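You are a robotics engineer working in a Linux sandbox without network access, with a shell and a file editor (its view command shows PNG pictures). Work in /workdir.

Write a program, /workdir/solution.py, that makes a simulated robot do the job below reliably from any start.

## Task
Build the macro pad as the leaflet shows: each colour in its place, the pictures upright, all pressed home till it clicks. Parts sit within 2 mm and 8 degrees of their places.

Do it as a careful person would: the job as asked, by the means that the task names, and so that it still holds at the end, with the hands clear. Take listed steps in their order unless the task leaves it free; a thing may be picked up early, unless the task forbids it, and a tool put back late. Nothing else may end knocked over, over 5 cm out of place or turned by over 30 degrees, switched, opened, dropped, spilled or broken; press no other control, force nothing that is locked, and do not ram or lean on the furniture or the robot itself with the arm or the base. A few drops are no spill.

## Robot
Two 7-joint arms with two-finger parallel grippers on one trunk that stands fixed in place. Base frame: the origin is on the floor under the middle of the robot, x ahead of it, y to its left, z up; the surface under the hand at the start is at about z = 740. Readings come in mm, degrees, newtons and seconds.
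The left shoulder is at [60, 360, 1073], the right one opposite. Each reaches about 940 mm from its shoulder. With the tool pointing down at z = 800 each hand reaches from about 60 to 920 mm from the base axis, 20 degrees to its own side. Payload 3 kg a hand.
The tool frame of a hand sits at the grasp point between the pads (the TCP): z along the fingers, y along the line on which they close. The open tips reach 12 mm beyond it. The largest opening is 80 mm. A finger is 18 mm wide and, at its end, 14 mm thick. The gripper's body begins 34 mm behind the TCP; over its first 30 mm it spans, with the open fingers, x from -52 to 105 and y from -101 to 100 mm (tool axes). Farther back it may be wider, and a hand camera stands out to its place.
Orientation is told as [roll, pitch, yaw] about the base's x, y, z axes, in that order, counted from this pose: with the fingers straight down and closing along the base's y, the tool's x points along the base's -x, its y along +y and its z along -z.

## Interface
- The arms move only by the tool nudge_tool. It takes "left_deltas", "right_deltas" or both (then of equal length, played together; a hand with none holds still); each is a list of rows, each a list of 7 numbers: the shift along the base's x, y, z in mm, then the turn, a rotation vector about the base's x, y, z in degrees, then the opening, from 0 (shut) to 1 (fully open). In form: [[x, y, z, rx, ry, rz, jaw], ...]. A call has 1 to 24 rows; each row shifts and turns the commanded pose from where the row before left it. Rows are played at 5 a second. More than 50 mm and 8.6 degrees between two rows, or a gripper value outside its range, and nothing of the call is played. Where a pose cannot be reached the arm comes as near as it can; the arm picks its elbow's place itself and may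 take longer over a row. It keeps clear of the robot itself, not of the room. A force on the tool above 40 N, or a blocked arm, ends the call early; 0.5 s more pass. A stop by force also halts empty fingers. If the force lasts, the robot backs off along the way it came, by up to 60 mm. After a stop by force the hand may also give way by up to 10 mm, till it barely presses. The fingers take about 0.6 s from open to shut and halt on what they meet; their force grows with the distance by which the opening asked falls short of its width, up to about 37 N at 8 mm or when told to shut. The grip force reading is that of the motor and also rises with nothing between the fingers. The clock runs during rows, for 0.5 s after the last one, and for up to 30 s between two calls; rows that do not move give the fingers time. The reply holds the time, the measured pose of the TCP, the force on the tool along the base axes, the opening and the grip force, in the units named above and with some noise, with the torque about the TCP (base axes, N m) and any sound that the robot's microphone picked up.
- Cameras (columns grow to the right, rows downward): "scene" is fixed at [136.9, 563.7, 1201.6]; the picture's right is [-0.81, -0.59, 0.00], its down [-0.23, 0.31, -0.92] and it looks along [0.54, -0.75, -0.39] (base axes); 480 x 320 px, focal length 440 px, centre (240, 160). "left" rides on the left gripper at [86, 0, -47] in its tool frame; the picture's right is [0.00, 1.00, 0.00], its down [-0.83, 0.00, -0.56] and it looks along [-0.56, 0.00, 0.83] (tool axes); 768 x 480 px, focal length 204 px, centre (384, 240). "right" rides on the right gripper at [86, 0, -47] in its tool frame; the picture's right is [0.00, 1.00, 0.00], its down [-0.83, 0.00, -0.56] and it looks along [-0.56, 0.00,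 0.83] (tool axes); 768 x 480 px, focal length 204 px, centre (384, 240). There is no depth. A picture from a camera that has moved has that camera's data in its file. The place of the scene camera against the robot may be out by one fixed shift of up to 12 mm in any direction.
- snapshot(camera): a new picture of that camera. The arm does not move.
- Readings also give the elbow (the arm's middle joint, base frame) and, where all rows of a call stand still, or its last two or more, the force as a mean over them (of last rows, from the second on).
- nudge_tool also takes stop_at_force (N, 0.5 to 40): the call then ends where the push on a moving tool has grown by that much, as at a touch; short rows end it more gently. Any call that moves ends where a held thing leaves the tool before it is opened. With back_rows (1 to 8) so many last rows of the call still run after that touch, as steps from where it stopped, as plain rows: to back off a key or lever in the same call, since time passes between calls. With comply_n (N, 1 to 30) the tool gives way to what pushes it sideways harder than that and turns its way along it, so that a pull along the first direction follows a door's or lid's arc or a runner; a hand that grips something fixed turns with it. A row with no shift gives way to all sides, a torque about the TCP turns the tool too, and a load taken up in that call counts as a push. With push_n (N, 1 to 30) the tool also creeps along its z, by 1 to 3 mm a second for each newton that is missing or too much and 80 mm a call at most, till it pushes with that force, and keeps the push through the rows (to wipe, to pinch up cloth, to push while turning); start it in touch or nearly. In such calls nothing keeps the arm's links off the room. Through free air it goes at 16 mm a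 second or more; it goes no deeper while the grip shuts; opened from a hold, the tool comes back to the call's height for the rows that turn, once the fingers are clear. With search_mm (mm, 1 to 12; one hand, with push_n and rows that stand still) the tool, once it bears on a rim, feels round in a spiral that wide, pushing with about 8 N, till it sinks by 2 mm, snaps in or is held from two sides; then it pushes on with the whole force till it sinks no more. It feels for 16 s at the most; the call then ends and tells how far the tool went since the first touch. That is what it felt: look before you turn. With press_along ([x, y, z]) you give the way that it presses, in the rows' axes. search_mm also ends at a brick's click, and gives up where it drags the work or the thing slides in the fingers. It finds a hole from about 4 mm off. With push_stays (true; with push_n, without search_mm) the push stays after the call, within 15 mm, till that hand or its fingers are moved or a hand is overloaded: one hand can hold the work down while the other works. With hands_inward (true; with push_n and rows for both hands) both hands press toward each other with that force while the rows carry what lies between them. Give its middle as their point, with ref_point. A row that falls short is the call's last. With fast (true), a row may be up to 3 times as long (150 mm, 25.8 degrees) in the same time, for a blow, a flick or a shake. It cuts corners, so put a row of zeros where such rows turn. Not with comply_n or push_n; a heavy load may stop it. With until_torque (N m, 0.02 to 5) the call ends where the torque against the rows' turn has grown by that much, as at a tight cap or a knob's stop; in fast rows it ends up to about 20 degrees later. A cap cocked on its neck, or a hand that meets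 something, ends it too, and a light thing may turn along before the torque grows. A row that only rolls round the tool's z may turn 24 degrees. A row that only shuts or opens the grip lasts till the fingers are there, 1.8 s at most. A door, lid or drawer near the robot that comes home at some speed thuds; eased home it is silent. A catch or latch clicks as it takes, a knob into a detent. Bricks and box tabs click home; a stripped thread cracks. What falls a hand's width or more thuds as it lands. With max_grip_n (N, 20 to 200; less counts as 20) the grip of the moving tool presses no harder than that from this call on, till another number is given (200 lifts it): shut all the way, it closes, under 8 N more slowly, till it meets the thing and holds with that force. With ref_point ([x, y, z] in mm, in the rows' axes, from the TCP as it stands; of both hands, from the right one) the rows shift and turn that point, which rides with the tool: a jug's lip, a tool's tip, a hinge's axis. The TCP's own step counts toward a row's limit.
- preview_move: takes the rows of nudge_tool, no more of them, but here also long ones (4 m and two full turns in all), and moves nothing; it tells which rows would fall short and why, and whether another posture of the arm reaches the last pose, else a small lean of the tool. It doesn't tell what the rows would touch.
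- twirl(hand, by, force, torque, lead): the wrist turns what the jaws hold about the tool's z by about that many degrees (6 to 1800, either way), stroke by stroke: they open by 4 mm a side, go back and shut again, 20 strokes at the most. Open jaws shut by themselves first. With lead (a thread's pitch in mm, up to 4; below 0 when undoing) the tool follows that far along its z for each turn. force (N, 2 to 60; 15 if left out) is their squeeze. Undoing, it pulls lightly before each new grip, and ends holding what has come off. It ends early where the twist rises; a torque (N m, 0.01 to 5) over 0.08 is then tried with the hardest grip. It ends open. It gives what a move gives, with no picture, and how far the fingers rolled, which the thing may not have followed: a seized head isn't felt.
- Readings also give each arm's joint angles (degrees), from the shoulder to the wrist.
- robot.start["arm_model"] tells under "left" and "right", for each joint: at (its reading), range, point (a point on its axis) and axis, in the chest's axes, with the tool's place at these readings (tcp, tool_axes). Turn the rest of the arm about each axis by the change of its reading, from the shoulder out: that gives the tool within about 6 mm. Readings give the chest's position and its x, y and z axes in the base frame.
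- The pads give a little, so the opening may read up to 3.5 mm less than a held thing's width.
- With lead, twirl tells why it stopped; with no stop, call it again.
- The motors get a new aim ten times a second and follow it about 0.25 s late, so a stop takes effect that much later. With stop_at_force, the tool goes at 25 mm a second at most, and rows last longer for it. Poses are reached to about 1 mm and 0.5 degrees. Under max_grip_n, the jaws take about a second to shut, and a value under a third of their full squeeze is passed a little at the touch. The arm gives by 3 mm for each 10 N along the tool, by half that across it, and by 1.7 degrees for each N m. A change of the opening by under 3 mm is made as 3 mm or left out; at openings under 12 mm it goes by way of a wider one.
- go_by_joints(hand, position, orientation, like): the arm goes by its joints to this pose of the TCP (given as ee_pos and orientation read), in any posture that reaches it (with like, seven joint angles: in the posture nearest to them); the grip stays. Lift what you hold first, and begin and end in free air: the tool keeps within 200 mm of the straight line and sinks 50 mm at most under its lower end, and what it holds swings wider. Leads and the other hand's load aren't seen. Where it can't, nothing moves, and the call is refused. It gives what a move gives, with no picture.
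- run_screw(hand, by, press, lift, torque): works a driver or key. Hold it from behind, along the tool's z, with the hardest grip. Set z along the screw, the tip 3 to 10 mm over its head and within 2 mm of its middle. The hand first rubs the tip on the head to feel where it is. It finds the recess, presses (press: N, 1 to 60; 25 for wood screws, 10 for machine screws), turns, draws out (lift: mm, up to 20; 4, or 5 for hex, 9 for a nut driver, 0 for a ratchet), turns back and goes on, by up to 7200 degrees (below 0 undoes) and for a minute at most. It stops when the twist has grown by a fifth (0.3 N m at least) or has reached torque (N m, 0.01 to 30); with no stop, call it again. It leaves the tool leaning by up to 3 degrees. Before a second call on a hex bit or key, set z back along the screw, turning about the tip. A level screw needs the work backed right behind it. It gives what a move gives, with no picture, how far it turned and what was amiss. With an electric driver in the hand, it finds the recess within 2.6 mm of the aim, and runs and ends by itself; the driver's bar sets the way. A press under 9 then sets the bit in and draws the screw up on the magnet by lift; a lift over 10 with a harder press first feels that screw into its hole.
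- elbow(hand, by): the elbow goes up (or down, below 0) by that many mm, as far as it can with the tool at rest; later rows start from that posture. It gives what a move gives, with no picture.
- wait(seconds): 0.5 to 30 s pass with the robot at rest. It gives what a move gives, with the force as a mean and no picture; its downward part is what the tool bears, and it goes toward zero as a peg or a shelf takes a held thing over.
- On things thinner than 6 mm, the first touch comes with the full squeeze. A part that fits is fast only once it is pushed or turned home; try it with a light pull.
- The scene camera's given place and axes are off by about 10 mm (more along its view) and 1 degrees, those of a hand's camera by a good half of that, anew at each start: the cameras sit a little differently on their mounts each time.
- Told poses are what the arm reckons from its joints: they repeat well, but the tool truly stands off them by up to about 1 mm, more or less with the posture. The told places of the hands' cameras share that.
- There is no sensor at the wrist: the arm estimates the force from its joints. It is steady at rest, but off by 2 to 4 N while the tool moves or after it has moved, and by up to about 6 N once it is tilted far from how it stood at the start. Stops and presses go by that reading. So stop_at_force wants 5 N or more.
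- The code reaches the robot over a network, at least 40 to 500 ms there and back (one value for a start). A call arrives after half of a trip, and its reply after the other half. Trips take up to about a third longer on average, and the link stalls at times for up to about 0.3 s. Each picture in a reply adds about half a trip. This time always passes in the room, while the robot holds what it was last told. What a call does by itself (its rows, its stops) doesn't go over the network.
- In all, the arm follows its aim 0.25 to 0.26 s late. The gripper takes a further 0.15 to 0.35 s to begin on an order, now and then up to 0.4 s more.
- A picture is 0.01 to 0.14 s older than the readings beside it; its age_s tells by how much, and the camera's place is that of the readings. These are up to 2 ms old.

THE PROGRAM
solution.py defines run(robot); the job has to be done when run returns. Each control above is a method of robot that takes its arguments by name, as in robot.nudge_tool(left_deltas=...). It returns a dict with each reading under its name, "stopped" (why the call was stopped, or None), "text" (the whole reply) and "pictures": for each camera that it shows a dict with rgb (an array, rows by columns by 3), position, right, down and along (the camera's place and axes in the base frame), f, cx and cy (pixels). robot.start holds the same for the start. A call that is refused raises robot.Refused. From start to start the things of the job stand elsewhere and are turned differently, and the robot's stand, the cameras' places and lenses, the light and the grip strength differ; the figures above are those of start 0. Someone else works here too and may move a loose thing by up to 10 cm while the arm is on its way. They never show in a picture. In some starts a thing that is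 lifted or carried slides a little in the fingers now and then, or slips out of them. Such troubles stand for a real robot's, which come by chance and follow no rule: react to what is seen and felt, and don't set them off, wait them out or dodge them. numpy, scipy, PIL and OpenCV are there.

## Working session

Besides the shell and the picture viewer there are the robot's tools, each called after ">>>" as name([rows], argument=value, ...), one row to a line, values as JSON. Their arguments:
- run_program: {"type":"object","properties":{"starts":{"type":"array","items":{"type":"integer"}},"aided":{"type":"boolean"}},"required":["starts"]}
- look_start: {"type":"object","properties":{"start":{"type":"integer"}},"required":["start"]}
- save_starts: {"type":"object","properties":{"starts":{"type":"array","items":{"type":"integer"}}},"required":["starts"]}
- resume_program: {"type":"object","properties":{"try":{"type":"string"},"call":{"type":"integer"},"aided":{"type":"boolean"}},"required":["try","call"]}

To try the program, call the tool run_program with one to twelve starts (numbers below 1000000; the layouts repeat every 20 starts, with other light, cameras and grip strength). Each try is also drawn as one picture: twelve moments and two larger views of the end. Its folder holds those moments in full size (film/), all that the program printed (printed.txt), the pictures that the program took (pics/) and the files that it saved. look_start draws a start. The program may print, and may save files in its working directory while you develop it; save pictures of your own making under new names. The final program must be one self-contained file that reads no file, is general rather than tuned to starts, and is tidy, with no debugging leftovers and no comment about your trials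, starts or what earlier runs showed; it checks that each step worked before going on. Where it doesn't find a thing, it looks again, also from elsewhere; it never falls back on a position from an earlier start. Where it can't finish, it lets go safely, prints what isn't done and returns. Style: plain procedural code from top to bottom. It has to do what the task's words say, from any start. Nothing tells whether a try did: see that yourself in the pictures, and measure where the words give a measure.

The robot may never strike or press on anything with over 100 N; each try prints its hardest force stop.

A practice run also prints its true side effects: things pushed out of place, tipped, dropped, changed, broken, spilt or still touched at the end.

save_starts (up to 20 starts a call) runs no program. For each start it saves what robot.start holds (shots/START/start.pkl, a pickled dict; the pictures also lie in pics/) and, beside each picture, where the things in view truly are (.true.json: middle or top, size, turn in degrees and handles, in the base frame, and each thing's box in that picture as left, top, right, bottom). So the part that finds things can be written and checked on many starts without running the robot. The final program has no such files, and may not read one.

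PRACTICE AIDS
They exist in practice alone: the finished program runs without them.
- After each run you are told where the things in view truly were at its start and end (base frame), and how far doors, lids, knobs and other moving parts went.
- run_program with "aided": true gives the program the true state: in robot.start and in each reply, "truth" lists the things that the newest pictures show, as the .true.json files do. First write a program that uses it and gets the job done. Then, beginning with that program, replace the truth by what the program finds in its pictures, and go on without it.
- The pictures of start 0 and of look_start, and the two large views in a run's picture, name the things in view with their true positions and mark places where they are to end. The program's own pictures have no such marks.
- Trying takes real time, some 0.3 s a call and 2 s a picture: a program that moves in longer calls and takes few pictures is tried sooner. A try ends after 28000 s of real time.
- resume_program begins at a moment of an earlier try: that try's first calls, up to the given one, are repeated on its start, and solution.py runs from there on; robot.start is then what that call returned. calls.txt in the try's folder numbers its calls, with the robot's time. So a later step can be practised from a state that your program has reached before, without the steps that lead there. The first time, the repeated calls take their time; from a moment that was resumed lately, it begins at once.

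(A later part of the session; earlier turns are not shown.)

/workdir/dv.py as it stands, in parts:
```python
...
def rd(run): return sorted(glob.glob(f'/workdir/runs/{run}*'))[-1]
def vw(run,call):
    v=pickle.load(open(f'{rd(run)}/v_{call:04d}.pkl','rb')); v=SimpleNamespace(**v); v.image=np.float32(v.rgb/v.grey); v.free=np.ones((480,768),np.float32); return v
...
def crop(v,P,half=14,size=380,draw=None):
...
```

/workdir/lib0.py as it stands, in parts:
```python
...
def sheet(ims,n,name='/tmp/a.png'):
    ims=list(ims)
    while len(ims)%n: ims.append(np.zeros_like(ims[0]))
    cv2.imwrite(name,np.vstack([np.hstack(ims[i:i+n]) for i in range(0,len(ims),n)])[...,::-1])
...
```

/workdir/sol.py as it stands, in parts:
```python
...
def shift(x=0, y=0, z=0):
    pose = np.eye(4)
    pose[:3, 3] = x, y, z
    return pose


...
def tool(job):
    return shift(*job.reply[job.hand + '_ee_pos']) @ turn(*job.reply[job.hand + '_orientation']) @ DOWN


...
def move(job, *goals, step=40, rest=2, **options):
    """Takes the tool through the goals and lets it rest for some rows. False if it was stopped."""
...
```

>>> run_program(starts=[48,50,51,52,53,55], aided=true)

```text
start 48: the program ran to its end; ended at 2085 s after 1132 calls; force stops 1, the hardest at 40 N; side effects: none; picture: runs/036_start48/film.png
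truly, at the start (base frame, mm): circuit board middle [553.0, 215.0, 775.0], turned -90.0 degrees; switch plate middle [651.0, 215.0, 761.0], turned -90.0 degrees; volume knob middle [652.0, 97.0, 756.0], turned -74.0 degrees; red switch middle [595.0, -82.0, 757.0], turned -20.0 degrees; orange play keycap middle [634.0, -240.0, 753.0], turned -109.0 degrees; yellow switch middle [733.0, -92.0, 749.0], turned -101.0 degrees; teal camera keycap middle [527.0, -110.0, 753.0], turned -180.0 degrees; blue switch middle [479.0, -25.0, 748.0], turned 174.0 degrees; white bell keycap middle [701.0, -215.0, 753.0], turned -30.0 degrees; green switch middle [475.0, -193.0, 749.0], turned -64.0 degrees; red microphone keycap middle [528.0, -244.0, 753.0], turned 87.0 degrees; white switch middle [586.0, -144.0, 757.0], turned 176.0 degrees; pink heart keycap middle [484.0, 51.0, 745.0], turned -176.0 degrees; purple switch middle [738.0, 97.0, 749.0], turned 9.0 degrees; black flash keycap middle [543.0, -164.0, 753.0], turned -47.0 degrees; macro pad base middle [580.0, 20.0, 760.0], turned -90.0 degrees
truly, at the end (base frame, mm): circuit board middle [580.0, 20.0, 777.0], turned -90.0 degrees; switch plate middle [580.0, 20.0, 768.0], turned -90.0 degrees; volume knob middle [580.0, -26.0, 785.0], turned -76.0 degrees; orange play keycap middle [595.0, 66.0, 782.0], turned -90.0 degrees; yellow switch middle [595.0, 36.0, 772.0], turned 0.0 degrees; teal camera keycap middle [595.0, 36.0, 782.0], turned -90.0 degrees; blue switch middle [595.0, 6.0, 772.0], turned 90.0 degrees; white bell keycap middle [595.0, 6.0, 782.0], turned -90.0 degrees; red microphone keycap middle [565.0, 66.0, 782.0], turned -90.0 degrees; white switch middle [565.0, 36.0, 772.0], turned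 -180.0 degrees; pink heart keycap middle [565.0, 36.0, 782.0], turned -90.0 degrees; purple switch middle [565.0, 6.0, 772.0], turned 0.0 degrees; black flash keycap middle [565.0, 6.0, 782.0], turned -90.0 degrees; teal t-shirt middle [630.0, 770.0, 742.0], its own corners (two of the hem, then the upper outer ends) [[262.0, 1019.0, 742.0], [263.0, 521.0, 742.0], [812.0, 408.0, 741.0], [811.0, 1133.0, 741.0]], the middle of its top edge [943.0, 770.0, 742.0], 100% lying open; blue lead middle [770.0, -761.0, 743.0]; blue plug middle [874.0, -735.0, 747.0], turned -90.0 degrees
The macro pad is built, with every part pressed home.

start 50: the program did not end by itself; ended at 145 s after 83 calls; force stops 0; side effects: none; picture: runs/036_start50/film.png
truly, at the start (base frame, mm): circuit board middle [603.0, 115.0, 775.0], turned -90.0 degrees; switch plate middle [701.0, 115.0, 761.0], turned -90.0 degrees; volume knob middle [751.0, -141.0, 756.0], turned 31.0 degrees; red switch middle [536.0, -196.0, 749.0], turned 87.0 degrees; orange play keycap middle [529.0, -156.0, 745.0], turned 3.0 degrees; yellow switch middle [756.0, -292.0, 757.0], turned -126.0 degrees; teal camera keycap middle [562.0, 9.0, 753.0], turned 176.0 degrees; blue switch middle [532.0, -339.0, 749.0], turned -57.0 degrees; white bell keycap middle [607.0, -210.0, 753.0], turned -96.0 degrees; green switch middle [637.0, -306.0, 757.0], turned -94.0 degrees; red microphone keycap middle [705.0, -338.0, 753.0], turned 113.0 degrees; white switch middle [507.0, -42.0, 748.0], turned -2.0 degrees; pink heart keycap middle [645.0, -245.0, 753.0], turned -178.0 degrees; purple switch middle [764.0, -3.0, 757.0], turned -47.0 degrees; black flash keycap middle [564.0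, -158.0, 753.0], turned 32.0 degrees; macro pad base middle [630.0, -80.0, 760.0], turned -90.0 degrees
truly, at the end (base frame, mm): circuit board middle [603.0, 115.0, 775.0], turned -90.0 degrees; switch plate middle [701.0, 115.0, 761.0], turned -90.0 degrees; volume knob middle [751.0, -141.0, 756.0], turned 31.0 degrees; red switch middle [536.0, -196.0, 749.0], turned 87.0 degrees; orange play keycap middle [529.0, -156.0, 745.0], turned 3.0 degrees; yellow switch middle [756.0, -292.0, 757.0], turned -126.0 degrees; teal camera keycap middle [562.0, 9.0, 753.0], turned 176.0 degrees; blue switch middle [532.0, -339.0, 749.0], turned -57.0 degrees; white bell keycap middle [607.0, -210.0, 753.0], turned -96.0 degrees; green switch middle [637.0, -306.0, 757.0], turned -94.0 degrees; red microphone keycap middle [705.0, -338.0, 753.0], turned 113.0 degrees; white switch middle [507.0, -42.0, 748.0], turned -2.0 degrees; pink heart keycap middle [645.0, -245.0, 753.0], turned -178.0 degrees; purple switch middle [764.0, -3.0, 757.0], turned -47.0 degrees; black flash keycap middle [564.0, -158.0, 753.0], turned 32.0 degrees; grey project board middle [655.0, -80.0, 751.0], turned -90.0 degrees

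start 51: the program ran to its end; ended at 1616 s after 848 calls; force stops 0; side effects: none; picture: runs/036_start51/film.png
truly, at the start (base frame, mm): circuit board middle [603.0, 315.0, 775.0], turned -90.0 degrees; switch plate middle [701.0, 315.0, 761.0], turned -90.0 degrees; volume knob middle [796.0, 185.0, 748.0], turned -17.0 degrees; red switch middle [528.0, -1.0, 748.0], turned 8.0 degrees; orange play keycap middle [579.0, 223.0, 753.0], turned 26.0 degrees; yellow switch middle [776.0, 235.0, 749.0], turned -18.0 degrees; teal camera keycap middle [644.0, -108.0, 753.0], turned -165.0 degrees; blue switch middle [562.0, 143.0, 757.0], turned -68.0 degrees; white bell keycap middle [564.0, 61.0, 753.0], turned 37.0 degrees; green switch middle [692.0, -144.0, 757.0], turned -80.0 degrees; red microphone keycap middle [599.0, -144.0, 753.0], turned 87.0 degrees; white switch middle [535.0, 104.0, 749.0], turned 22.0 degrees; pink heart keycap middle [597.0, -110.0, 753.0], turned -174.0 degrees; purple switch middle [781.0, -64.0, 749.0], turned -11.0 degrees; black flash keycap middle [612.0, 5.0, 753.0], turned 76.0 degrees; macro pad base middle [630.0, 120.0, 760.0], turned -90.0 degrees
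truly, at the end (base frame, mm): circuit board middle [629.0, 120.0, 777.0], turned -90.0 degrees; switch plate middle [629.0, 120.0, 768.0], turned -90.0 degrees; volume knob middle [629.0, 74.0, 785.0], turned -24.0 degrees; orange play keycap middle [644.0, 166.0, 782.0], turned -89.0 degrees; yellow switch middle [644.0, 136.0, 772.0], turned -90.0 degrees; teal camera keycap middle [644.0, 136.0, 782.0], turned -89.0 degrees; blue switch middle [644.0, 106.0, 772.0], turned -90.0 degrees; white bell keycap middle [644.0, 106.0, 782.0], turned -89.0 degrees; red microphone keycap middle [614.0, 166.0, 782.0], turned -89.0 degrees; white switch middle [614.0, 136.0, 772.0], turned 90.0 degrees; pink heart keycap middle [614.0, 136.0, 782.0], turned -90.0 degrees; purple switch middle [614.0, 106.0, 772.0], turned 1.0 degrees; black flash keycap middle [614.0, 106.0, 782.0], turned -89.0 degrees; blue lead middle [820.0, -661.0, 743.0]; teal t-shirt middle [680.0, 870.0, 742.0], its own corners (two of the hem, then the upper outer ends) [[312.0, 1119.0, 742.0], [313.0, 621.0, 742.0], [862.0, 508.0, 741.0], [861.0, 1233.0, 741.0]], the middle of its top edge [993.0, 870.0, 742.0], 100% lying open; blue plug middle [924.0, -635.0, 747.0], turned -90.0 degrees
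The macro pad is built, with every part pressed home.

start 52: the program ran to its end; ended at 1966 s after 1146 calls; force stops 0; side effects: none; picture: runs/036_start52/film.png
truly, at the start (base frame, mm): circuit board middle [653.0, 265.0, 775.0], turned -90.0 degrees; switch plate middle [751.0, 265.0, 761.0], turned -90.0 degrees; volume knob middle [776.0, -20.0, 756.0], turned -148.0 degrees; red switch middle [574.0, -108.0, 748.0], turned -104.0 degrees; orange play keycap middle [587.0, -67.0, 750.0], turned -170.0 degrees; yellow switch middle [838.0, 21.0, 748.0], turned -4.0 degrees; teal camera keycap middle [639.0, -155.0, 753.0], turned 92.0 degrees; blue switch middle [661.0, -63.0, 757.0], turned -89.0 degrees; white bell keycap middle [617.0, 53.0, 753.0], turned -138.0 degrees; green switch middle [849.0, -185.0, 749.0], turned 158.0 degrees; red microphone keycap middle [598.0, 132.0, 753.0], turned 6.0 degrees; white switch middle [694.0, -29.0, 757.0], turned -91.0 degrees; pink heart keycap middle [598.0, -28.0, 753.0], turned 92.0 degrees; purple switch middle [830.0, -81.0, 749.0], turned -173.0 degrees; black flash keycap middle [581.0, -185.0, 745.0], turned 122.0 degrees; macro pad base middle [680.0, 70.0, 760.0], turned -90.0 degrees
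truly, at the end (base frame, mm): circuit board middle [680.0, 70.0, 777.0], turned -90.0 degrees; switch plate middle [680.0, 70.0, 768.0], turned -90.0 degrees; volume knob middle [680.0, 24.0, 785.0], turned -142.0 degrees; orange play keycap middle [695.0, 116.0, 782.0], turned -90.0 degrees; teal camera keycap middle [695.0, 86.0, 782.0], turned -89.0 degrees; white bell keycap middle [695.0, 56.0, 782.0], turned -90.0 degrees; red microphone keycap middle [665.0, 116.0, 782.0], turned -91.0 degrees; white switch middle [665.0, 86.0, 772.0], turned 0.0 degrees; pink heart keycap middle [665.0, 86.0, 782.0], turned -90.0 degrees; purple switch middle [665.0, 56.0, 772.0], turned -90.0 degrees; black flash keycap middle [665.0, 56.0, 782.0], turned -91.0 degrees; teal t-shirt middle [730.0, 820.0, 742.0], its own corners (two of the hem, then the upper outer ends) [[362.0, 1069.0, 742.0], [363.0, 571.0, 742.0], [912.0, 458.0, 741.0], [911.0, 1183.0, 741.0]], the middle of its top edge [1043.0, 821.0, 742.0], 100% lying open; blue lead middle [870.0, -711.0, 743.0]
The macro pad is built, with every part pressed home.

start 53: the program ran to its end; ended at 1714 s after 932 calls; force stops 0; side effects: none; picture: runs/036_start53/film.png
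truly, at the start (base frame, mm): circuit board middle [653.0, 215.0, 775.0], turned -90.0 degrees; switch plate middle [751.0, 215.0, 761.0], turned -90.0 degrees; volume knob middle [832.0, -86.0, 748.0], turned -138.0 degrees; red switch middle [604.0, 2.0, 757.0], turned -120.0 degrees; orange play keycap middle [608.0, -58.0, 753.0], turned -173.0 degrees; yellow switch middle [739.0, -50.0, 757.0], turned -166.0 degrees; teal camera keycap middle [590.0, 54.0, 751.0], turned -155.0 degrees; blue switch middle [810.0, -237.0, 757.0], turned -55.0 degrees; white bell keycap middle [603.0, -193.0, 753.0], turned -38.0 degrees; green switch middle [683.0, -211.0, 757.0], turned 123.0 degrees; red microphone keycap middle [646.0, -220.0, 753.0], turned -97.0 degrees; white switch middle [697.0, -167.0, 757.0], turned 14.0 degrees; pink heart keycap middle [721.0, -237.0, 753.0], turned -25.0 degrees; purple switch middle [845.0, -140.0, 749.0], turned 37.0 degrees; black flash keycap middle [657.0, -129.0, 753.0], turned 158.0 degrees; macro pad base middle [680.0, 20.0, 760.0], turned -90.0 degrees
truly, at the end (base frame, mm): circuit board middle [680.0, 21.0, 777.0], turned -90.0 degrees; switch plate middle [680.0, 20.0, 768.0], turned -90.0 degrees; volume knob middle [680.0, -25.0, 785.0], turned -20.0 degrees; red switch middle [695.0, 66.0, 772.0], turned -90.0 degrees; orange play keycap middle [695.0, 66.0, 782.0], turned -90.0 degrees; yellow switch middle [695.0, 36.0, 772.0], turned -90.0 degrees; teal camera keycap middle [695.0, 36.0, 782.0], turned -91.0 degrees; blue switch middle [695.0, 6.0, 772.0], turned -90.0 degrees; white bell keycap middle [695.0, 6.0, 782.0], turned -90.0 degrees; green switch middle [665.0, 66.0, 772.0], turned -90.0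 degrees; red microphone keycap middle [665.0, 66.0, 782.0], turned -90.0 degrees; white switch middle [665.0, 36.0, 772.0], turned -90.0 degrees; pink heart keycap middle [665.0, 36.0, 782.0], turned -89.0 degrees; purple switch middle [665.0, 6.0, 772.0], turned -180.0 degrees; black flash keycap middle [665.0, 6.0, 782.0], turned -91.0 degrees; teal t-shirt middle [730.0, 770.0, 742.0], its own corners (two of the hem, then the upper outer ends) [[362.0, 1019.0, 742.0], [363.0, 521.0, 742.0], [912.0, 408.0, 741.0], [911.0, 1133.0, 741.0]], the middle of its top edge [1043.0, 771.0, 742.0], 100% lying open
The macro pad is built, with every part pressed home.

start 55: the program ran to its end; ended at 2198 s after 1050 calls; force stops 0; side effects: none; picture: runs/036_start55/film.png
truly, at the start (base frame, mm): circuit board middle [553.0, 215.0, 775.0], turned -90.0 degrees; switch plate middle [651.0, 215.0, 761.0], turned -90.0 degrees; volume knob middle [707.0, 7.0, 756.0], turned 21.0 degrees; red switch middle [486.0, -164.0, 748.0], turned -89.0 degrees; orange play keycap middle [749.0, -233.0, 745.0], turned -146.0 degrees; yellow switch middle [751.0, -48.0, 749.0], turned 90.0 degrees; teal camera keycap middle [483.0, 21.0, 745.0], turned -170.0 degrees; blue switch middle [524.0, 51.0, 757.0], turned 86.0 degrees; white bell keycap middle [539.0, -196.0, 753.0], turned -20.0 degrees; green switch middle [480.0, -223.0, 749.0], turned -101.0 degrees; red microphone keycap middle [575.0, -158.0, 753.0], turned -87.0 degrees; white switch middle [515.0, -111.0, 757.0], turned 93.0 degrees; pink heart keycap middle [651.0, -236.0, 753.0], turned 39.0 degrees; purple switch middle [649.0, 80.0, 757.0], turned 57.0 degrees; black flash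 keycap middle [502.0, -25.0, 753.0], turned -18.0 degrees; macro pad base middle [580.0, 20.0, 760.0], turned -90.0 degrees
truly, at the end (base frame, mm): circuit board middle [579.0, 20.0, 777.0], turned -90.0 degrees; switch plate middle [580.0, 20.0, 768.0], turned -90.0 degrees; volume knob middle [707.0, 7.0, 756.0], turned 21.0 degrees; red switch middle [595.0, 66.0, 772.0], turned 0.0 degrees; orange play keycap middle [749.0, -233.0, 745.0], turned -146.0 degrees; teal camera keycap middle [595.0, 36.0, 782.0], turned -91.0 degrees; blue switch middle [595.0, 6.0, 772.0], turned 90.0 degrees; white bell keycap middle [595.0, 6.0, 782.0], turned -90.0 degrees; green switch middle [565.0, 66.0, 772.0], turned -180.0 degrees; red microphone keycap middle [575.0, -158.0, 753.0], turned -87.0 degrees; white switch middle [565.0, 36.0, 772.0], turned 90.0 degrees; pink heart keycap middle [574.0, 33.0, 781.0], turned 169.0 degrees; purple switch middle [565.0, 6.0, 772.0], turned 90.0 degrees; black flash keycap middle [565.0, 6.0, 782.0], turned -90.0 degrees; teal t-shirt middle [630.0, 770.0, 742.0], its own corners (two of the hem, then the upper outer ends) [[262.0, 1019.0, 742.0], [263.0, 521.0, 742.0], [812.0, 408.0, 741.0], [811.0, 1133.0, 741.0]], the middle of its top edge [943.0, 770.0, 742.0], 100% lying open; blue lead middle [770.0, -761.0, 743.0]
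Not done: pink heart keycap, orange play keycap, red microphone keycap, volume knob
```

```bash
cd /workdir; tail -3 runs/036_start50/log.txt; cat runs/036_start50/printed.txt | tail -5; dmesg 2>/dev/null | tail -3; for s in 48 51 52 53; do ./L 036_start$s; done; ./L 036_start55 | cut -c1-1500
```

```text
  45    80 fit_flat base [630.  -79.6 759.2] h-89.9 t0 s1.03
  45    80 calibrate True left mount [2.  1.9 2.4] grey [109.9 106.8 102. ] [630.  -79.6 760. ] h-89.9 t0 | err [0.  0.4 0. ] yaw -90.0 tilt 0
  45    80 survey start
036_start48  survey missing []@137
137 circuit boar: E R d2.3 w57.0 E+[0.2 0.5 0.4] P14
172 switch plate: E L d3.3 w58.0 E+[-0.1 -0.3 -0.3] P21
211 blue switch: Et98 L(0,-18) ASIDE48 w15.0 Et31 L(0,31) d2.6 w14.7 STOP@245!!stopped in row 3 (the held thing left the tool; the commanded pose is now the [-0.7 1 survey missing []@331 Et98 L(0,30) ASIDE-27 w15.0 Et31 L(0,31) d2.6 w14.5 E+[-0.1 0.2 0.2] P8
383 purple switc: E L d2.6 w14.7 E+[0.1 -0. 0.2] P7
417 yellow switc: E R d2.6 w14.7 E+[0.4 -0. 1.3] P10
452 white switch: E R d2.6 s-4 w20.7 E+[0.1 0. 0.9] P8
486 red switch: E R d1.5 w14.7 E+[0.6 0.3 1.1] P10
520 green switch: E R d2.6 s-4 w20.7 E+[0.1 0.1 1.4] P9
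554 white bell k: E R d1.5 w17.5 E+[-0.1 0. 1.3] P16
590 black flash : E flash True E R d0.7 w17.5 HELD[0.8 -0.2 2.5]t1 STOP@624 NOT-SEATED@626 HELD[0.2 -0.1 2.6]t1 STOP@630 E R d0.7 w17.5 E+[0.2 -0.1 0.8] P14
668 teal camera : E R d1.5 w17.5 STOP@686 NOT-SEATED@688 HELD[0.6 0.9 2.7]t0 STOP@692 E R d0.7 w17.5 E+[-0.2 0.6 0.9] P15
731 pink heart k: E R ASIDE0 w17.5 STOP@742!!stopped in row 7 ( the held thing left the tool; the commanded pose is now the [0.1 - survey missing []@784 E L d0.7 s-4 w24.2 HELD[-0.4 -0.4 -1.6]t0 E+[0.4 -0.1 0.4] P13
819 orange play : E R d1.5 w17.9 HELD[-0.3 -0.6 -1.1]t6 E+[0.9 0.6 1.3] P14
856 red micropho: E R d1.5 s-4 w24.4 STOP@873!!stopped in row 19 : the held thing left the tool; the commanded pose is now th [0.1 - HELD[-2. 17.6 37.2]t0 NOT-SEATED@874 STOP@877!!stopped in row 7 ( the force on the tool passed its limit at 40 N (the reading [-0.8  survey missing ['red microphone keycap']@924 survey missing []@1037 plan_for NONE@1037 E plan_for NONE@1041 make_room red microphone keycap@1041 plan_for NONE@1041 E L(0,-6) ASIDE-6 w17.5 E L d0.7 s-4 w24.4 E+[-0.4 -0.4 0.2] P14
1094 volume knob: E L d4 w21.9 E+[-0.5 -0.1 0.8] P17 END cpu 214 real 1459@1132
036_start51  survey missing []@177
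177 circuit boar: E L d2.3 w57.0 E+[-0.1 -0.1 0.] P12
214 switch plate: E L d3.3 w57.8 E+[-0.4 -0. 0.6] P22
252 blue switch: E L d2.6 w14.6 HELD[-0.1 0.1 0.1]t4 E+[0.1 0. 0.5] P8
286 purple switc: E R d2.6 w14.6 E+[-0.2 -0.6 0.6] P8
321 yellow switc: E L(0,12) ASIDE12 w14.6 E L d2.6 w14.7 E+[0. -0.3 1.1] P9
373 white switch: E L(0,42) ASIDE42 w14.7 E L d2.6 s-4 w20.9 E+[-0. -0.3 0.8] P11
424 red switch: Et98 L(0,-24) ASIDE42 w15.0 Et31 L(0,31) d2.6 w14.7 E+[-0.2 0.1 0.6] P9
476 green switch: E R d2.6 s-4 w20.9 HELD[1. -0.7 -1.9]t3 E+[-0.1 0.5 0.2] P9
512 white bell k: E R d0.7 w17.4 E+[-0.3 0. 0.2] P17
551 black flash : E flash True E R d0 w17.4 E+[-0.3 0.4 -0.5] P14
607 teal camera : E R d0.7 w17.5 E+[-0.2 0.5 -0.7] P15
644 pink heart k: E R d0 s4 w24.2 HELD[0.4 -1. -2.]t1 E+[-0.3 -0. 0.1] P14
681 orange play : E L d0.7 w17.4 HELD[0.1 0.3 -1.9]t2 E+[0.2 0.2 0.9] P13
718 red micropho: E L d0.7 s-4 w24.2 E+[0.4 0.2 0.5] P16
757 volume knob: E L d4 w22.1 HELD[-1. 1.6 0.1]t0 NOT-SEATED@777 HELD[0.4 0.5 0.1]t10 STOP@781 E L d4 w22.0 STOP@802 NOT-SEATED@804 E L d4 w21.8 E+[-0.8 -0.6 1.3] P12 END cpu 184 real 1202@848
036_start52  twisted [122 48 -69 151 42 48 -69]@173 survey missing []@176
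176 circuit boar: twisted [140 46 -72 158 46 52 -62]@176 E L d2.3 w57.1 E+[-0.1 0.3 0.6] P17
213 switch plate: E L d3.3 w57.8 HELD[0.2 -0.3 2.2]t0 E+[0.3 -0.2 1.1] P23
251 blue switch: E L d2.6 w13.7 HELD[0. 0.2 6.4]t0 STOP@268 E L d2.6 w14.6 E+[0.3 0. 1.2] P11
305 purple switc: E R(0,-18) ASIDE-18 TAKE-FAIL@316 E-FAIL@321 ERR@321[-9.2 -54.3 0.2]t74 E-FAIL@325 ERR@325[-9.2 -54.3 0.2]t74 survey missing []@366 Et74 R(0,24) ASIDE24 w16.8 Et74 R(0,-24) ASIDE48 w15.0 E R d2.6 w14.6 E+[0. 0.1 0.5] P9
440 yellow switc: Et98 L(0,30) ASIDE30 w15.0 Et98 L(0,-24) ASIDE39 w15.0 Et31 L(0,31) d2.6 w14.6 HELD[0.3 -0. -0.3]t4 E+[-0.4 0. 2.2] P9
510 white switch: E L ASIDE0 w14.7 HELD[0.7 0.4 0.2]t4 E L d2.6 s-4 w20.9 E+[0.1 0.3 1.4] P10
561 red switch: Et124 L(0,48) ASIDE-27 w15.0 E-FAIL@584t31 ERR@584[-1.1 12. 0.2]t140 E-FAIL@588t31 ERR@588[-1.1 12. 0.2]t140 survey missing []@628 Et140 R(0,-18) ASIDE24 w15.0 Et98 R(0,-24) ASIDE42 w15.0 Et31 L(0,31) d2.6 w14.6 HELD[0.6 -0.5 -1.5]t4 E+[-0.1 0.1 1.5] P9
697 green switch: E R(0,-18) ASIDE-18 w14.8 E L d2.6 s-4 w20.9 E+[-0. -0.4 1.9] P9
750 white bell k: E L d1.5 w17.4 E+[-0.7 0.4 1.6] P15
786 black flash : E flash True E L ASIDE0 w23.7 E L d1.5 w17.4 E+[0.3 0.1 1.5] P14
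876 teal camera : E L ASIDE0 w17.4 E L d1.5 w17.5 E+[0.5 0.5 1.5] P12
931 pink heart k: E L ASIDE0 w17.6 E L d1.5 s-4 w24.2 E+[-0. -0.1 0.6] P14
985 orange play : Et39 L(-2,36) ASIDE-3 w17.4 STOP@999 E L d1.5 w17.4 E+[0.1 0.2 2.] P15
1038 red micropho: E L d1.5 s-4 w24.2 E+[0.3 0.3 1.] P15
1074 volume knob: E ERR@1078[-0.5 1.4 1.5]t0 L(0,12) ASIDE12 travel FAILED [0. 12. -214.] off 28 107 [32 79 -14 31 25 69 -87]@1080 TAKE-FAIL@1080 E L(0,18) ASIDE18 travel FAILED [0. 18. -196.] off 33 115 [28 75 -10 37 20 61 -65]@1086 TAKE-FAIL@1086 E ERR@1090[-0.5 1.4 1.3]t0 L(0,12) ASIDE12 travel FAILED [0. 12. -206.] off 27 103 [28 76 -1 35 9 65 -79]@1092 TAKE-FAIL@1092 E ERR@1096[0.1 1.4 1.5]t0 L(0,-12) ASIDE-12 w22.1 E L d4 w21.8 E+[-0.7 0. 1.8] P13 END cpu 213 real 1453@1146
036_start53  survey missing []@140
140 circuit boar: E L d2.3 w57.1 E+[-0.2 0.6 -0.] P16
178 switch plate: E L d3.3 w57.8 E+[-0.1 -0.2 0.5] P22
217 blue switch: E R d2.6 w14.6 STOP@236 NOT-SEATED@238 STOP@242 E R d2.6 w14.6 E+[-0.2 -0. 1.] P11
279 purple switc: E R(0,-12) ASIDE-12 w14.8 E R d2.6 w14.6 E+[0.2 -0.2 1.3] P11
332 yellow switc: E R d2.6 w14.6 E+[-0.4 0.1 1.3] P10
366 white switch: E R d1.5 s4 w20.6 STOP@384 NOT-SEATED@386 E R d2.6 s-4 w20.7 E+[-0.2 0.2 1.1] P10
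428 red switch: E R d2.6 w14.6 HELD[-0.4 0.3 -0.2]t4 E+[-0.2 0.2 1.1] ERR@453[-0.3 1.4 0.1]t0 P12
462 green switch: E-FAIL@466 ERR@466[67.2 -65.3 0.7]t98 E-FAIL@470 ERR@470[67.2 -65.3 0.7]t98 survey missing []@512 Et98 R(0,-24) ASIDE39 w15.0 Et31 R(0,-6) ASIDE24 w15.0 E R d2.6 s4 w20.7 E+[0.2 -0.1 1.1] P11
581 white bell k: E R d1.5 w17.3 E+[0.1 0.2 0.8] P18
618 black flash : E flash True E R d0.7 w17.5 E+[-0.3 -0.3 1.1] P16
670 teal camera : Et35 R(-9,-24) ASIDE6 w17.3 HELD[-0.2 0.6 0.5]t4 E R d1.5 w17.3 E+[-0.4 0.3 1.1] P16
724 pink heart k: E R ASIDE0 w17.3 E R d1.5 s-4 w24.7 E+[-0.3 0.1 1.1] P15
778 orange play : E R d1.5 w17.3 E+[-1.3 -0.3 1.] P19
815 red micropho: E R d0.7 s4 w24.1 E+[-0.3 -0.2 1.] P17
851 volume knob: E ERR@855[0.5 1.5 0.]t0 R(0,-18) ASIDE-18 w21.8 STOP@865 E R d4 w21.8 STOP@886 NOT-SEATED@888 E R d4 w21.9 E+[-0.7 -0.4 1.7] P16 END cpu 200 real 1311@932
036_start55  survey missing ['red switch']@158 survey missing []@200
200 circuit boar: E R d2.3 w57.0 E+[-0.8 -0.2 -0.2] P17
236 switch plate: E L d3.3 w57.8 E+[0.1 0.4 0.8] P21
275 blue switch: E L d2.6 w14.6 E+[-0. -0.1 0.9] P5
310 purple switc: E L d2.6 w14.4 STOP@324!!stopped in row 5 (the held thing left the tool; the commanded pose is now the [0.7 -0 survey missing []@380 E L d2.6 w14.6 E+[0. -0.1 0.8] P7
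414 yellow switc: E R d2.6 w14.6 E+[0.1 0.2 0.8] P9
449 white switch: E R d2.6 s-4 w20.7 E+[0. -0.2 1.3] P12
484 red switch: Et74 R(0,-24) ASIDE48 w15.0 STOP@498 E R d2.6 w14.6 E+[0.2 0. 1.1] P8
535 green switch: E R ASIDE0 w14.6 STOP@549 E R d2.6 s4 w20.7 E+[0.2 -0.1 0.5] P10
586 white bell k: E R d1.5 w17.5 E+[-0.3 0.4 1.3] P14
621 black flash : E flash True E R d0.7 w17.5 E+[-0.1 0.2 0.8] P18
673 teal camera : E R ASIDE0 w17.5 STOP@689 E R d0.7 w17.5 E+[-0.2 -0. 0.6] P14
729 pink heart k: E R d1.5 s-4 w24.3 STOP@746!!stopped in row 6 ( the held thing left the tool; the commanded pose is now the [-1.3  survey missing ['pink heart keycap']@809 survey missing []@901 plan_for NONE@901 Et40-@905[3.7 9.7 -1.9] plan_for NONE@905 make_room pink heart keycap@905 plan_for NONE@905 Et39-@909[3.6 9.6 -1.8] plan_for NONE@909 make_room pink heart keycap@909 plan_for NONE@909 Et39-@913[3.6 9.6 -2.] plan_for NONE@913 make_room pink heart keycap@913 plan_for NONE@913 Et39-@917[3.7 9.7 -1.9] plan_for NONE@917 make_room pink heart keycap@917 plan_for NONE@917 Et39-@921[3.7 9.4 -2.] plan_for NONE@921 make_room pink heart keycap@921 plan_for NONE@921 Et39-@925[3.6 9.5 -2.3] plan_for NONE@925 make_room pink heart keycap@925 plan_for NONE@925 Et40-@929[3.6 9.7 -2.1] plan_for NONE@929 make_room pink heart keycap@929 plan_for NONE@929 Et38-@933[3.6 9.6 -1.8] plan_for NONE@933 make_room pink heart keycap@933 plan_for NONE@933 Et39-@937[3.8 9.6 -2.1] plan_for NONE@937 make_room pink heart keycap@937 plan_for NONE@937 Et39-@941[3.6 9.7 -2.1] plan_for NONE@941 make_room pink heart keycap@941 plan_for NONE@941 Et39-@945[3.6 9.6 -1.9] plan_for NONE@945 make_room pink heart keycap@945 plan_for NONE@945 Et39-@949[3.7 9.7 -1.9] plan_for NONE@949 make_room pink heart keycap@949 plan_for NONE@949 Et38-@953[3.6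 9.7 -2.] plan_for NONE@953 make_room pink heart keycap@953 plan_for NONE@953 Et40-@957[3.8 9.7 -2.] plan_for NONE@957 make_room pink heart keycap@957 plan_for NONE@957 Et
```

```bash
cd /workdir; V=2 ./L 036_start48 860 880 | cut -c1-220; V=2 ./L 036_start52 1074 1082 | cut -c1-200;  python3 - <<'E'
from dv import *
ims=[]
for R,cs,P in (('036_start55',(903,905),(574,33,781)),('036_start48',(1039,1041),None)):
    if P is None:
        import re
        l=[x for x in open(rd(R)+'/log.txt') if x.startswith('1041') and 'examine' in x][0]; print(l); P=[float(x) for x in re.search(r'\[(.*?)\]',l)[1].split()]
    ims+=[crop(vw(R,c),np.array(P,float),45,420) for c in cs]
sheet(ims,4)
E
```

```text
036_start48 
860 examine True red microphone keycap [528.6 -243.6 753.6] h87.7 t0 on_place False off | err [0.6 0.4 0.6] yaw 87.0 tilt 0 m749
860 handle red microphone keycap right rpy[0. -0. 133.] at[531.4 -246.5 761.6] jaw35 cost0.9 DIRECT spin45 d1.5 s-4
865 fit_flat switch plate [580.5 20.5 770.1] h-89.9 t0 s1.05
865 locate_pad True [580.5 20.5 760.] h-89.9 t0 | err [0.5 0.5 0.] yaw -90.0 tilt 0
870 set_jaw 24.4
872 take True w24.4
873 STOP stopped in row 19 : the held thing left the tool; the commanded pose is now th [0.1 -0.6 -1.9] [554.5 -10.4 821.4]
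874 put_in_place | err [-2. 17.6 37.2] yaw -17.0 tilt 0
874 put_in_place NOT-SEATED
877 STOP stopped in row 7 ( the force on the tool passed its limit at 40 N (the reading [-0.8 0.6 -1.1] [428.4 1.5 752.9]
877 let_go dz -39.0 [428.4 1.5 752.9] h-50.8 t180 w0.0 F[-0.8 0.6 -1.1]
879 survey start
036_start52 
1074 press True Fmax 15.5
1074 install ==== volume knob (cpu 206, pics 288)
1078 examine True volume knob [775.5 -18.6 757.5] h26.0 t0 on_place False off | err [-0.5 1.4 1.5] yaw -148.0 tilt 0 m192
1078 handle volume knob left rpy[0. 12. -214.] at[774.1 -17.7 767.3] jaw32 cost-1.7 ASIDE pitch12
1080 travel FAILED [0. 12. -214.] off 28 107 [32 79 -14 31 25 69 -87]
1080 take False w32.1
1041  1916 examine True red microphone keycap [559.7 -28.2 775. ] h-17.4 t0 on_place False off  | err [-0.3 -0.2 -1. ] yaw -17.0 tilt 0 m535
```

View /tmp/a.png

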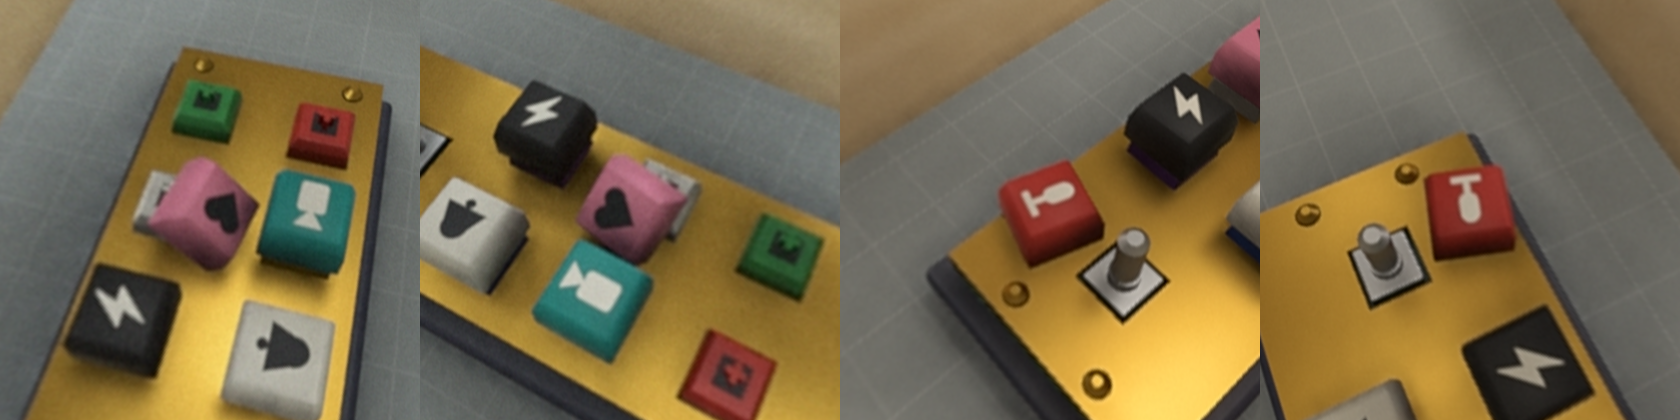

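```bash
cd /workdir; sed -n 870,880p runs/036_start48/calls.txt; cp runs/036_start48/state_856.pkl /tmp/state_876.pkl; echo /tmp/state_876.pkl > resume.txt; cat > patch.py <<'E'
def exp(job):
    job.hand='right'; job.jaws['right']=0
    print(job.reply['text'][-900:])
    T=sol.tool(job); print(ps(T))
    sol.move(job,shift(z=-6)@T,step=1.5,stop_at_force=7); print(job.reply['text'])
sol.run=lambda robot:exp(S.job)
E
```

```text
870 1619.8 s nudge_tool
871 1621.4 s nudge_tool
872 1623.1 s nudge_tool
873 1627.5 s nudge_tool
874 1627.7 s snapshot
875 1630.7 s nudge_tool
876 1633.0 s nudge_tool
877 1635.0 s nudge_tool
878 1636.6 s nudge_tool
879 1638.3 s nudge_tool
880 1639.5 s nudge_tool
```

>>> resume_program(try="036_start48", call=876)

```text
start 48: the program ran to its end; ended at 1639 s after 1 calls; force stops 0; side effects: none; picture: runs/037_start48/film.png
truly, at the start (base frame, mm): circuit board middle [553.0, 215.0, 775.0], turned -90.0 degrees; switch plate middle [651.0, 215.0, 761.0], turned -90.0 degrees; volume knob middle [652.0, 97.0, 756.0], turned -74.0 degrees; red switch middle [595.0, -82.0, 757.0], turned -20.0 degrees; orange play keycap middle [634.0, -240.0, 753.0], turned -109.0 degrees; yellow switch middle [733.0, -92.0, 749.0], turned -101.0 degrees; teal camera keycap middle [527.0, -110.0, 753.0], turned -180.0 degrees; blue switch middle [479.0, -25.0, 748.0], turned 174.0 degrees; white bell keycap middle [701.0, -215.0, 753.0], turned -30.0 degrees; green switch middle [475.0, -193.0, 749.0], turned -64.0 degrees; red microphone keycap middle [528.0, -244.0, 753.0], turned 87.0 degrees; white switch middle [586.0, -144.0, 757.0], turned 176.0 degrees; pink heart keycap middle [484.0, 51.0, 745.0], turned -176.0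 degrees; purple switch middle [738.0, 97.0, 749.0], turned 9.0 degrees; black flash keycap middle [543.0, -164.0, 753.0], turned -47.0 degrees; macro pad base middle [580.0, 20.0, 760.0], turned -90.0 degrees
truly, at the end (base frame, mm): circuit board middle [580.0, 20.0, 777.0], turned -90.0 degrees; switch plate middle [580.0, 20.0, 768.0], turned -90.0 degrees; volume knob middle [652.0, 97.0, 756.0], turned -74.0 degrees; red switch middle [595.0, 66.0, 772.0], turned 1.0 degrees; orange play keycap middle [595.0, 66.0, 782.0], turned -90.0 degrees; yellow switch middle [595.0, 36.0, 772.0], turned 0.0 degrees; teal camera keycap middle [595.0, 36.0, 782.0], turned -90.0 degrees; blue switch middle [595.0, 6.0, 772.0], turned 90.0 degrees; white bell keycap middle [595.0, 6.0, 782.0], turned -90.0 degrees; green switch middle [565.0, 66.0, 772.0], turned -90.0 degrees; red microphone keycap middle [560.0, -28.0, 776.0], turned -17.0 degrees; white switch middle [565.0, 36.0, 772.0], turned -180.0 degrees; pink heart keycap middle [565.0, 36.0, 782.0], turned -90.0 degrees; purple switch middle [565.0, 6.0, 772.0], turned 0.0 degrees; black flash keycap middle [565.0, 6.0, 782.0], turned -90.0 degrees; macro pad base middle [580.0, 20.0, 760.0], turned -90.0 degrees
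time: 1633.0
left_ee_pos: [559.5, 519.7, 899.9]
left_orientation: [0.2, -0.1, -30.1]
left_contact_force: [0.7, -0.3, -0.6]
left_mean force: [0.66, -0.41, -0.54]
left_ft_torque: [0.13, 0.12, -0.28]
left_gripper_width: 0.0
left_finger_force: 19.0
left_joint angles: [-8.4, 11.3, -9.2, 132.6, 3.0, 36.2, -49.9]
left_elbow: [197.9, 394.1, 1367.0]
right_ee_pos: [427.7, 3.6, 759.1]
right_orientation: [-0.3, 0.0, -50.8]
right_contact_force: [-0.5, -0.6, -0.6]
right_mean force: [-0.41, -0.57, -0.54]
right_ft_torque: [0.12, -0.07, -0.09]
right_gripper_width: 0.0
right_finger_force: 29.6
right_joint angles: [36.4, 30.5, 6.8, 131.2, -10.5, 19.1, 103.0]
right_elbow: [240.1, -215.0, 1304.0]
right joints allow a turn about the tool's z of: [70.0, -350.0]
chest position: [-0.0, 0.1, 1073.0]
chest axes: [[1.0, 0.0, 0.0], [0.0, 1.0, 0.0], [0.0, 0.0, 1.0]]
[427.7   3.6 759.1] h-50.8 t180
time: 1639.2
left_ee_pos: [559.5, 519.7, 899.9]
left_orientation: [0.2, -0.1, -30.1]
left_contact_force: [0.6, -0.5, -0.4]
left_mean force: [0.65, -0.43, -0.45]
left_ft_torque: [0.14, 0.12, -0.28]
left_gripper_width: 0.0
left_finger_force: 18.7
left_joint angles: [-8.4, 11.3, -9.2, 132.6, 3.0, 36.2, -49.9]
left_elbow: [197.9, 394.1, 1367.0]
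right_ee_pos: [427.7, 3.2, 752.9]
right_orientation: [-0.3, 0.0, -50.8]
right_contact_force: [-0.6, -0.6, 0.7]
right_mean force: [-0.7, -0.55, 0.83]
right_ft_torque: [0.15, -0.08, -0.11]
right_gripper_width: 0.0
right_finger_force: 29.2
right_joint angles: [36.7, 31.4, 6.5, 130.9, -10.6, 18.4, 103.1]
right_elbow: [243.2, -212.0, 1300.0]
right joints allow a turn about the tool's z of: [70.0, -350.0]
chest position: [-0.0, 0.1, 1073.0]
chest axes: [[1.0, 0.0, 0.0], [0.0, 1.0, 0.0], [0.0, 0.0, 1.0]]
```

```bash
cd /workdir; cat > patch.py <<'E'
def exp(job):
    print(job.reply['stopped']); print([l for l in job.reply['text'].split('\n') if not l.startswith(('left','chest'))])
sol.run=lambda robot:exp(S.job)
E
```

```text
(no output)
```

>>> resume_program(try="036_start48", call=877)

```text
start 48: the program ran to its end; ended at 1635 s after 0 calls; force stops 1, the hardest at 40 N; side effects: none; picture: runs/038_start48/film.png
truly, at the start (base frame, mm): circuit board middle [553.0, 215.0, 775.0], turned -90.0 degrees; switch plate middle [651.0, 215.0, 761.0], turned -90.0 degrees; volume knob middle [652.0, 97.0, 756.0], turned -74.0 degrees; red switch middle [595.0, -82.0, 757.0], turned -20.0 degrees; orange play keycap middle [634.0, -240.0, 753.0], turned -109.0 degrees; yellow switch middle [733.0, -92.0, 749.0], turned -101.0 degrees; teal camera keycap middle [527.0, -110.0, 753.0], turned -180.0 degrees; blue switch middle [479.0, -25.0, 748.0], turned 174.0 degrees; white bell keycap middle [701.0, -215.0, 753.0], turned -30.0 degrees; green switch middle [475.0, -193.0, 749.0], turned -64.0 degrees; red microphone keycap middle [528.0, -244.0, 753.0], turned 87.0 degrees; white switch middle [586.0, -144.0, 757.0], turned 176.0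 degrees; pink heart keycap middle [484.0, 51.0, 745.0], turned -176.0 degrees; purple switch middle [738.0, 97.0, 749.0], turned 9.0 degrees; black flash keycap middle [543.0, -164.0, 753.0], turned -47.0 degrees; macro pad base middle [580.0, 20.0, 760.0], turned -90.0 degrees
truly, at the end (base frame, mm): circuit board middle [580.0, 20.0, 777.0], turned -90.0 degrees; switch plate middle [580.0, 20.0, 768.0], turned -90.0 degrees; volume knob middle [652.0, 97.0, 756.0], turned -74.0 degrees; red switch middle [595.0, 66.0, 772.0], turned 1.0 degrees; orange play keycap middle [595.0, 66.0, 782.0], turned -90.0 degrees; teal camera keycap middle [595.0, 36.0, 782.0], turned -90.0 degrees; white bell keycap middle [595.0, 6.0, 782.0], turned -90.0 degrees; green switch middle [565.0, 66.0, 772.0], turned -90.0 degrees; red microphone keycap middle [560.0, -28.0, 776.0], turned -17.0 degrees; white switch middle [565.0, 36.0, 772.0], turned -180.0 degrees; pink heart keycap middle [565.0, 36.0, 782.0], turned -90.0 degrees; black flash keycap middle [565.0, 6.0, 782.0], turned -90.0 degrees; macro pad base middle [580.0, 20.0, 760.0], turned -90.0 degrees; grey project board middle [605.0, 20.0, 751.0], turned -90.0 degrees; teal t-shirt middle [630.0, 770.0, 742.0], its own corners (two of the hem, then the upper outer ends) [[262.0, 1019.0, 742.0], [263.0, 521.0, 742.0], [812.0, 408.0, 741.0], [811.0, 1133.0, 741.0]], the middle of its top edge [943.0, 770.0, 742.0], 100% lying open
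stopped in row 7 (right hand): the force on the tool passed its limit at 40 N (the readings are from after the stop); the commanded pose is now the measured one
['time: 1635.0', 'right_ee_pos: [428.5, 1.7, 752.8]', 'right_orientation: [0.2, -0.1, -50.8]', 'right_contact_force: [-0.8, 0.6, -1.1]', 'right_mean force: [-3.16, -3.41, 16.41]', 'right_ft_torque: [-0.06, -0.12, -0.09]', 'right_gripper_width: 0.0', 'right_finger_force: 29.6', 'right_joint angles: [36.8, 31.3, 6.1, 131.3, -10.9, 17.6, 103.3]', 'right_elbow: [242.1, -213.0, 1300.0]', "right joints allow a turn about the tool's z of: [70.0, -350.0]", 'stops so far: 1, the hardest at 40 N', 'stopped in row 7 (right hand): the force on the tool passed its limit at 40 N (the readings are from after the stop); the commanded pose is now the measured one']
```

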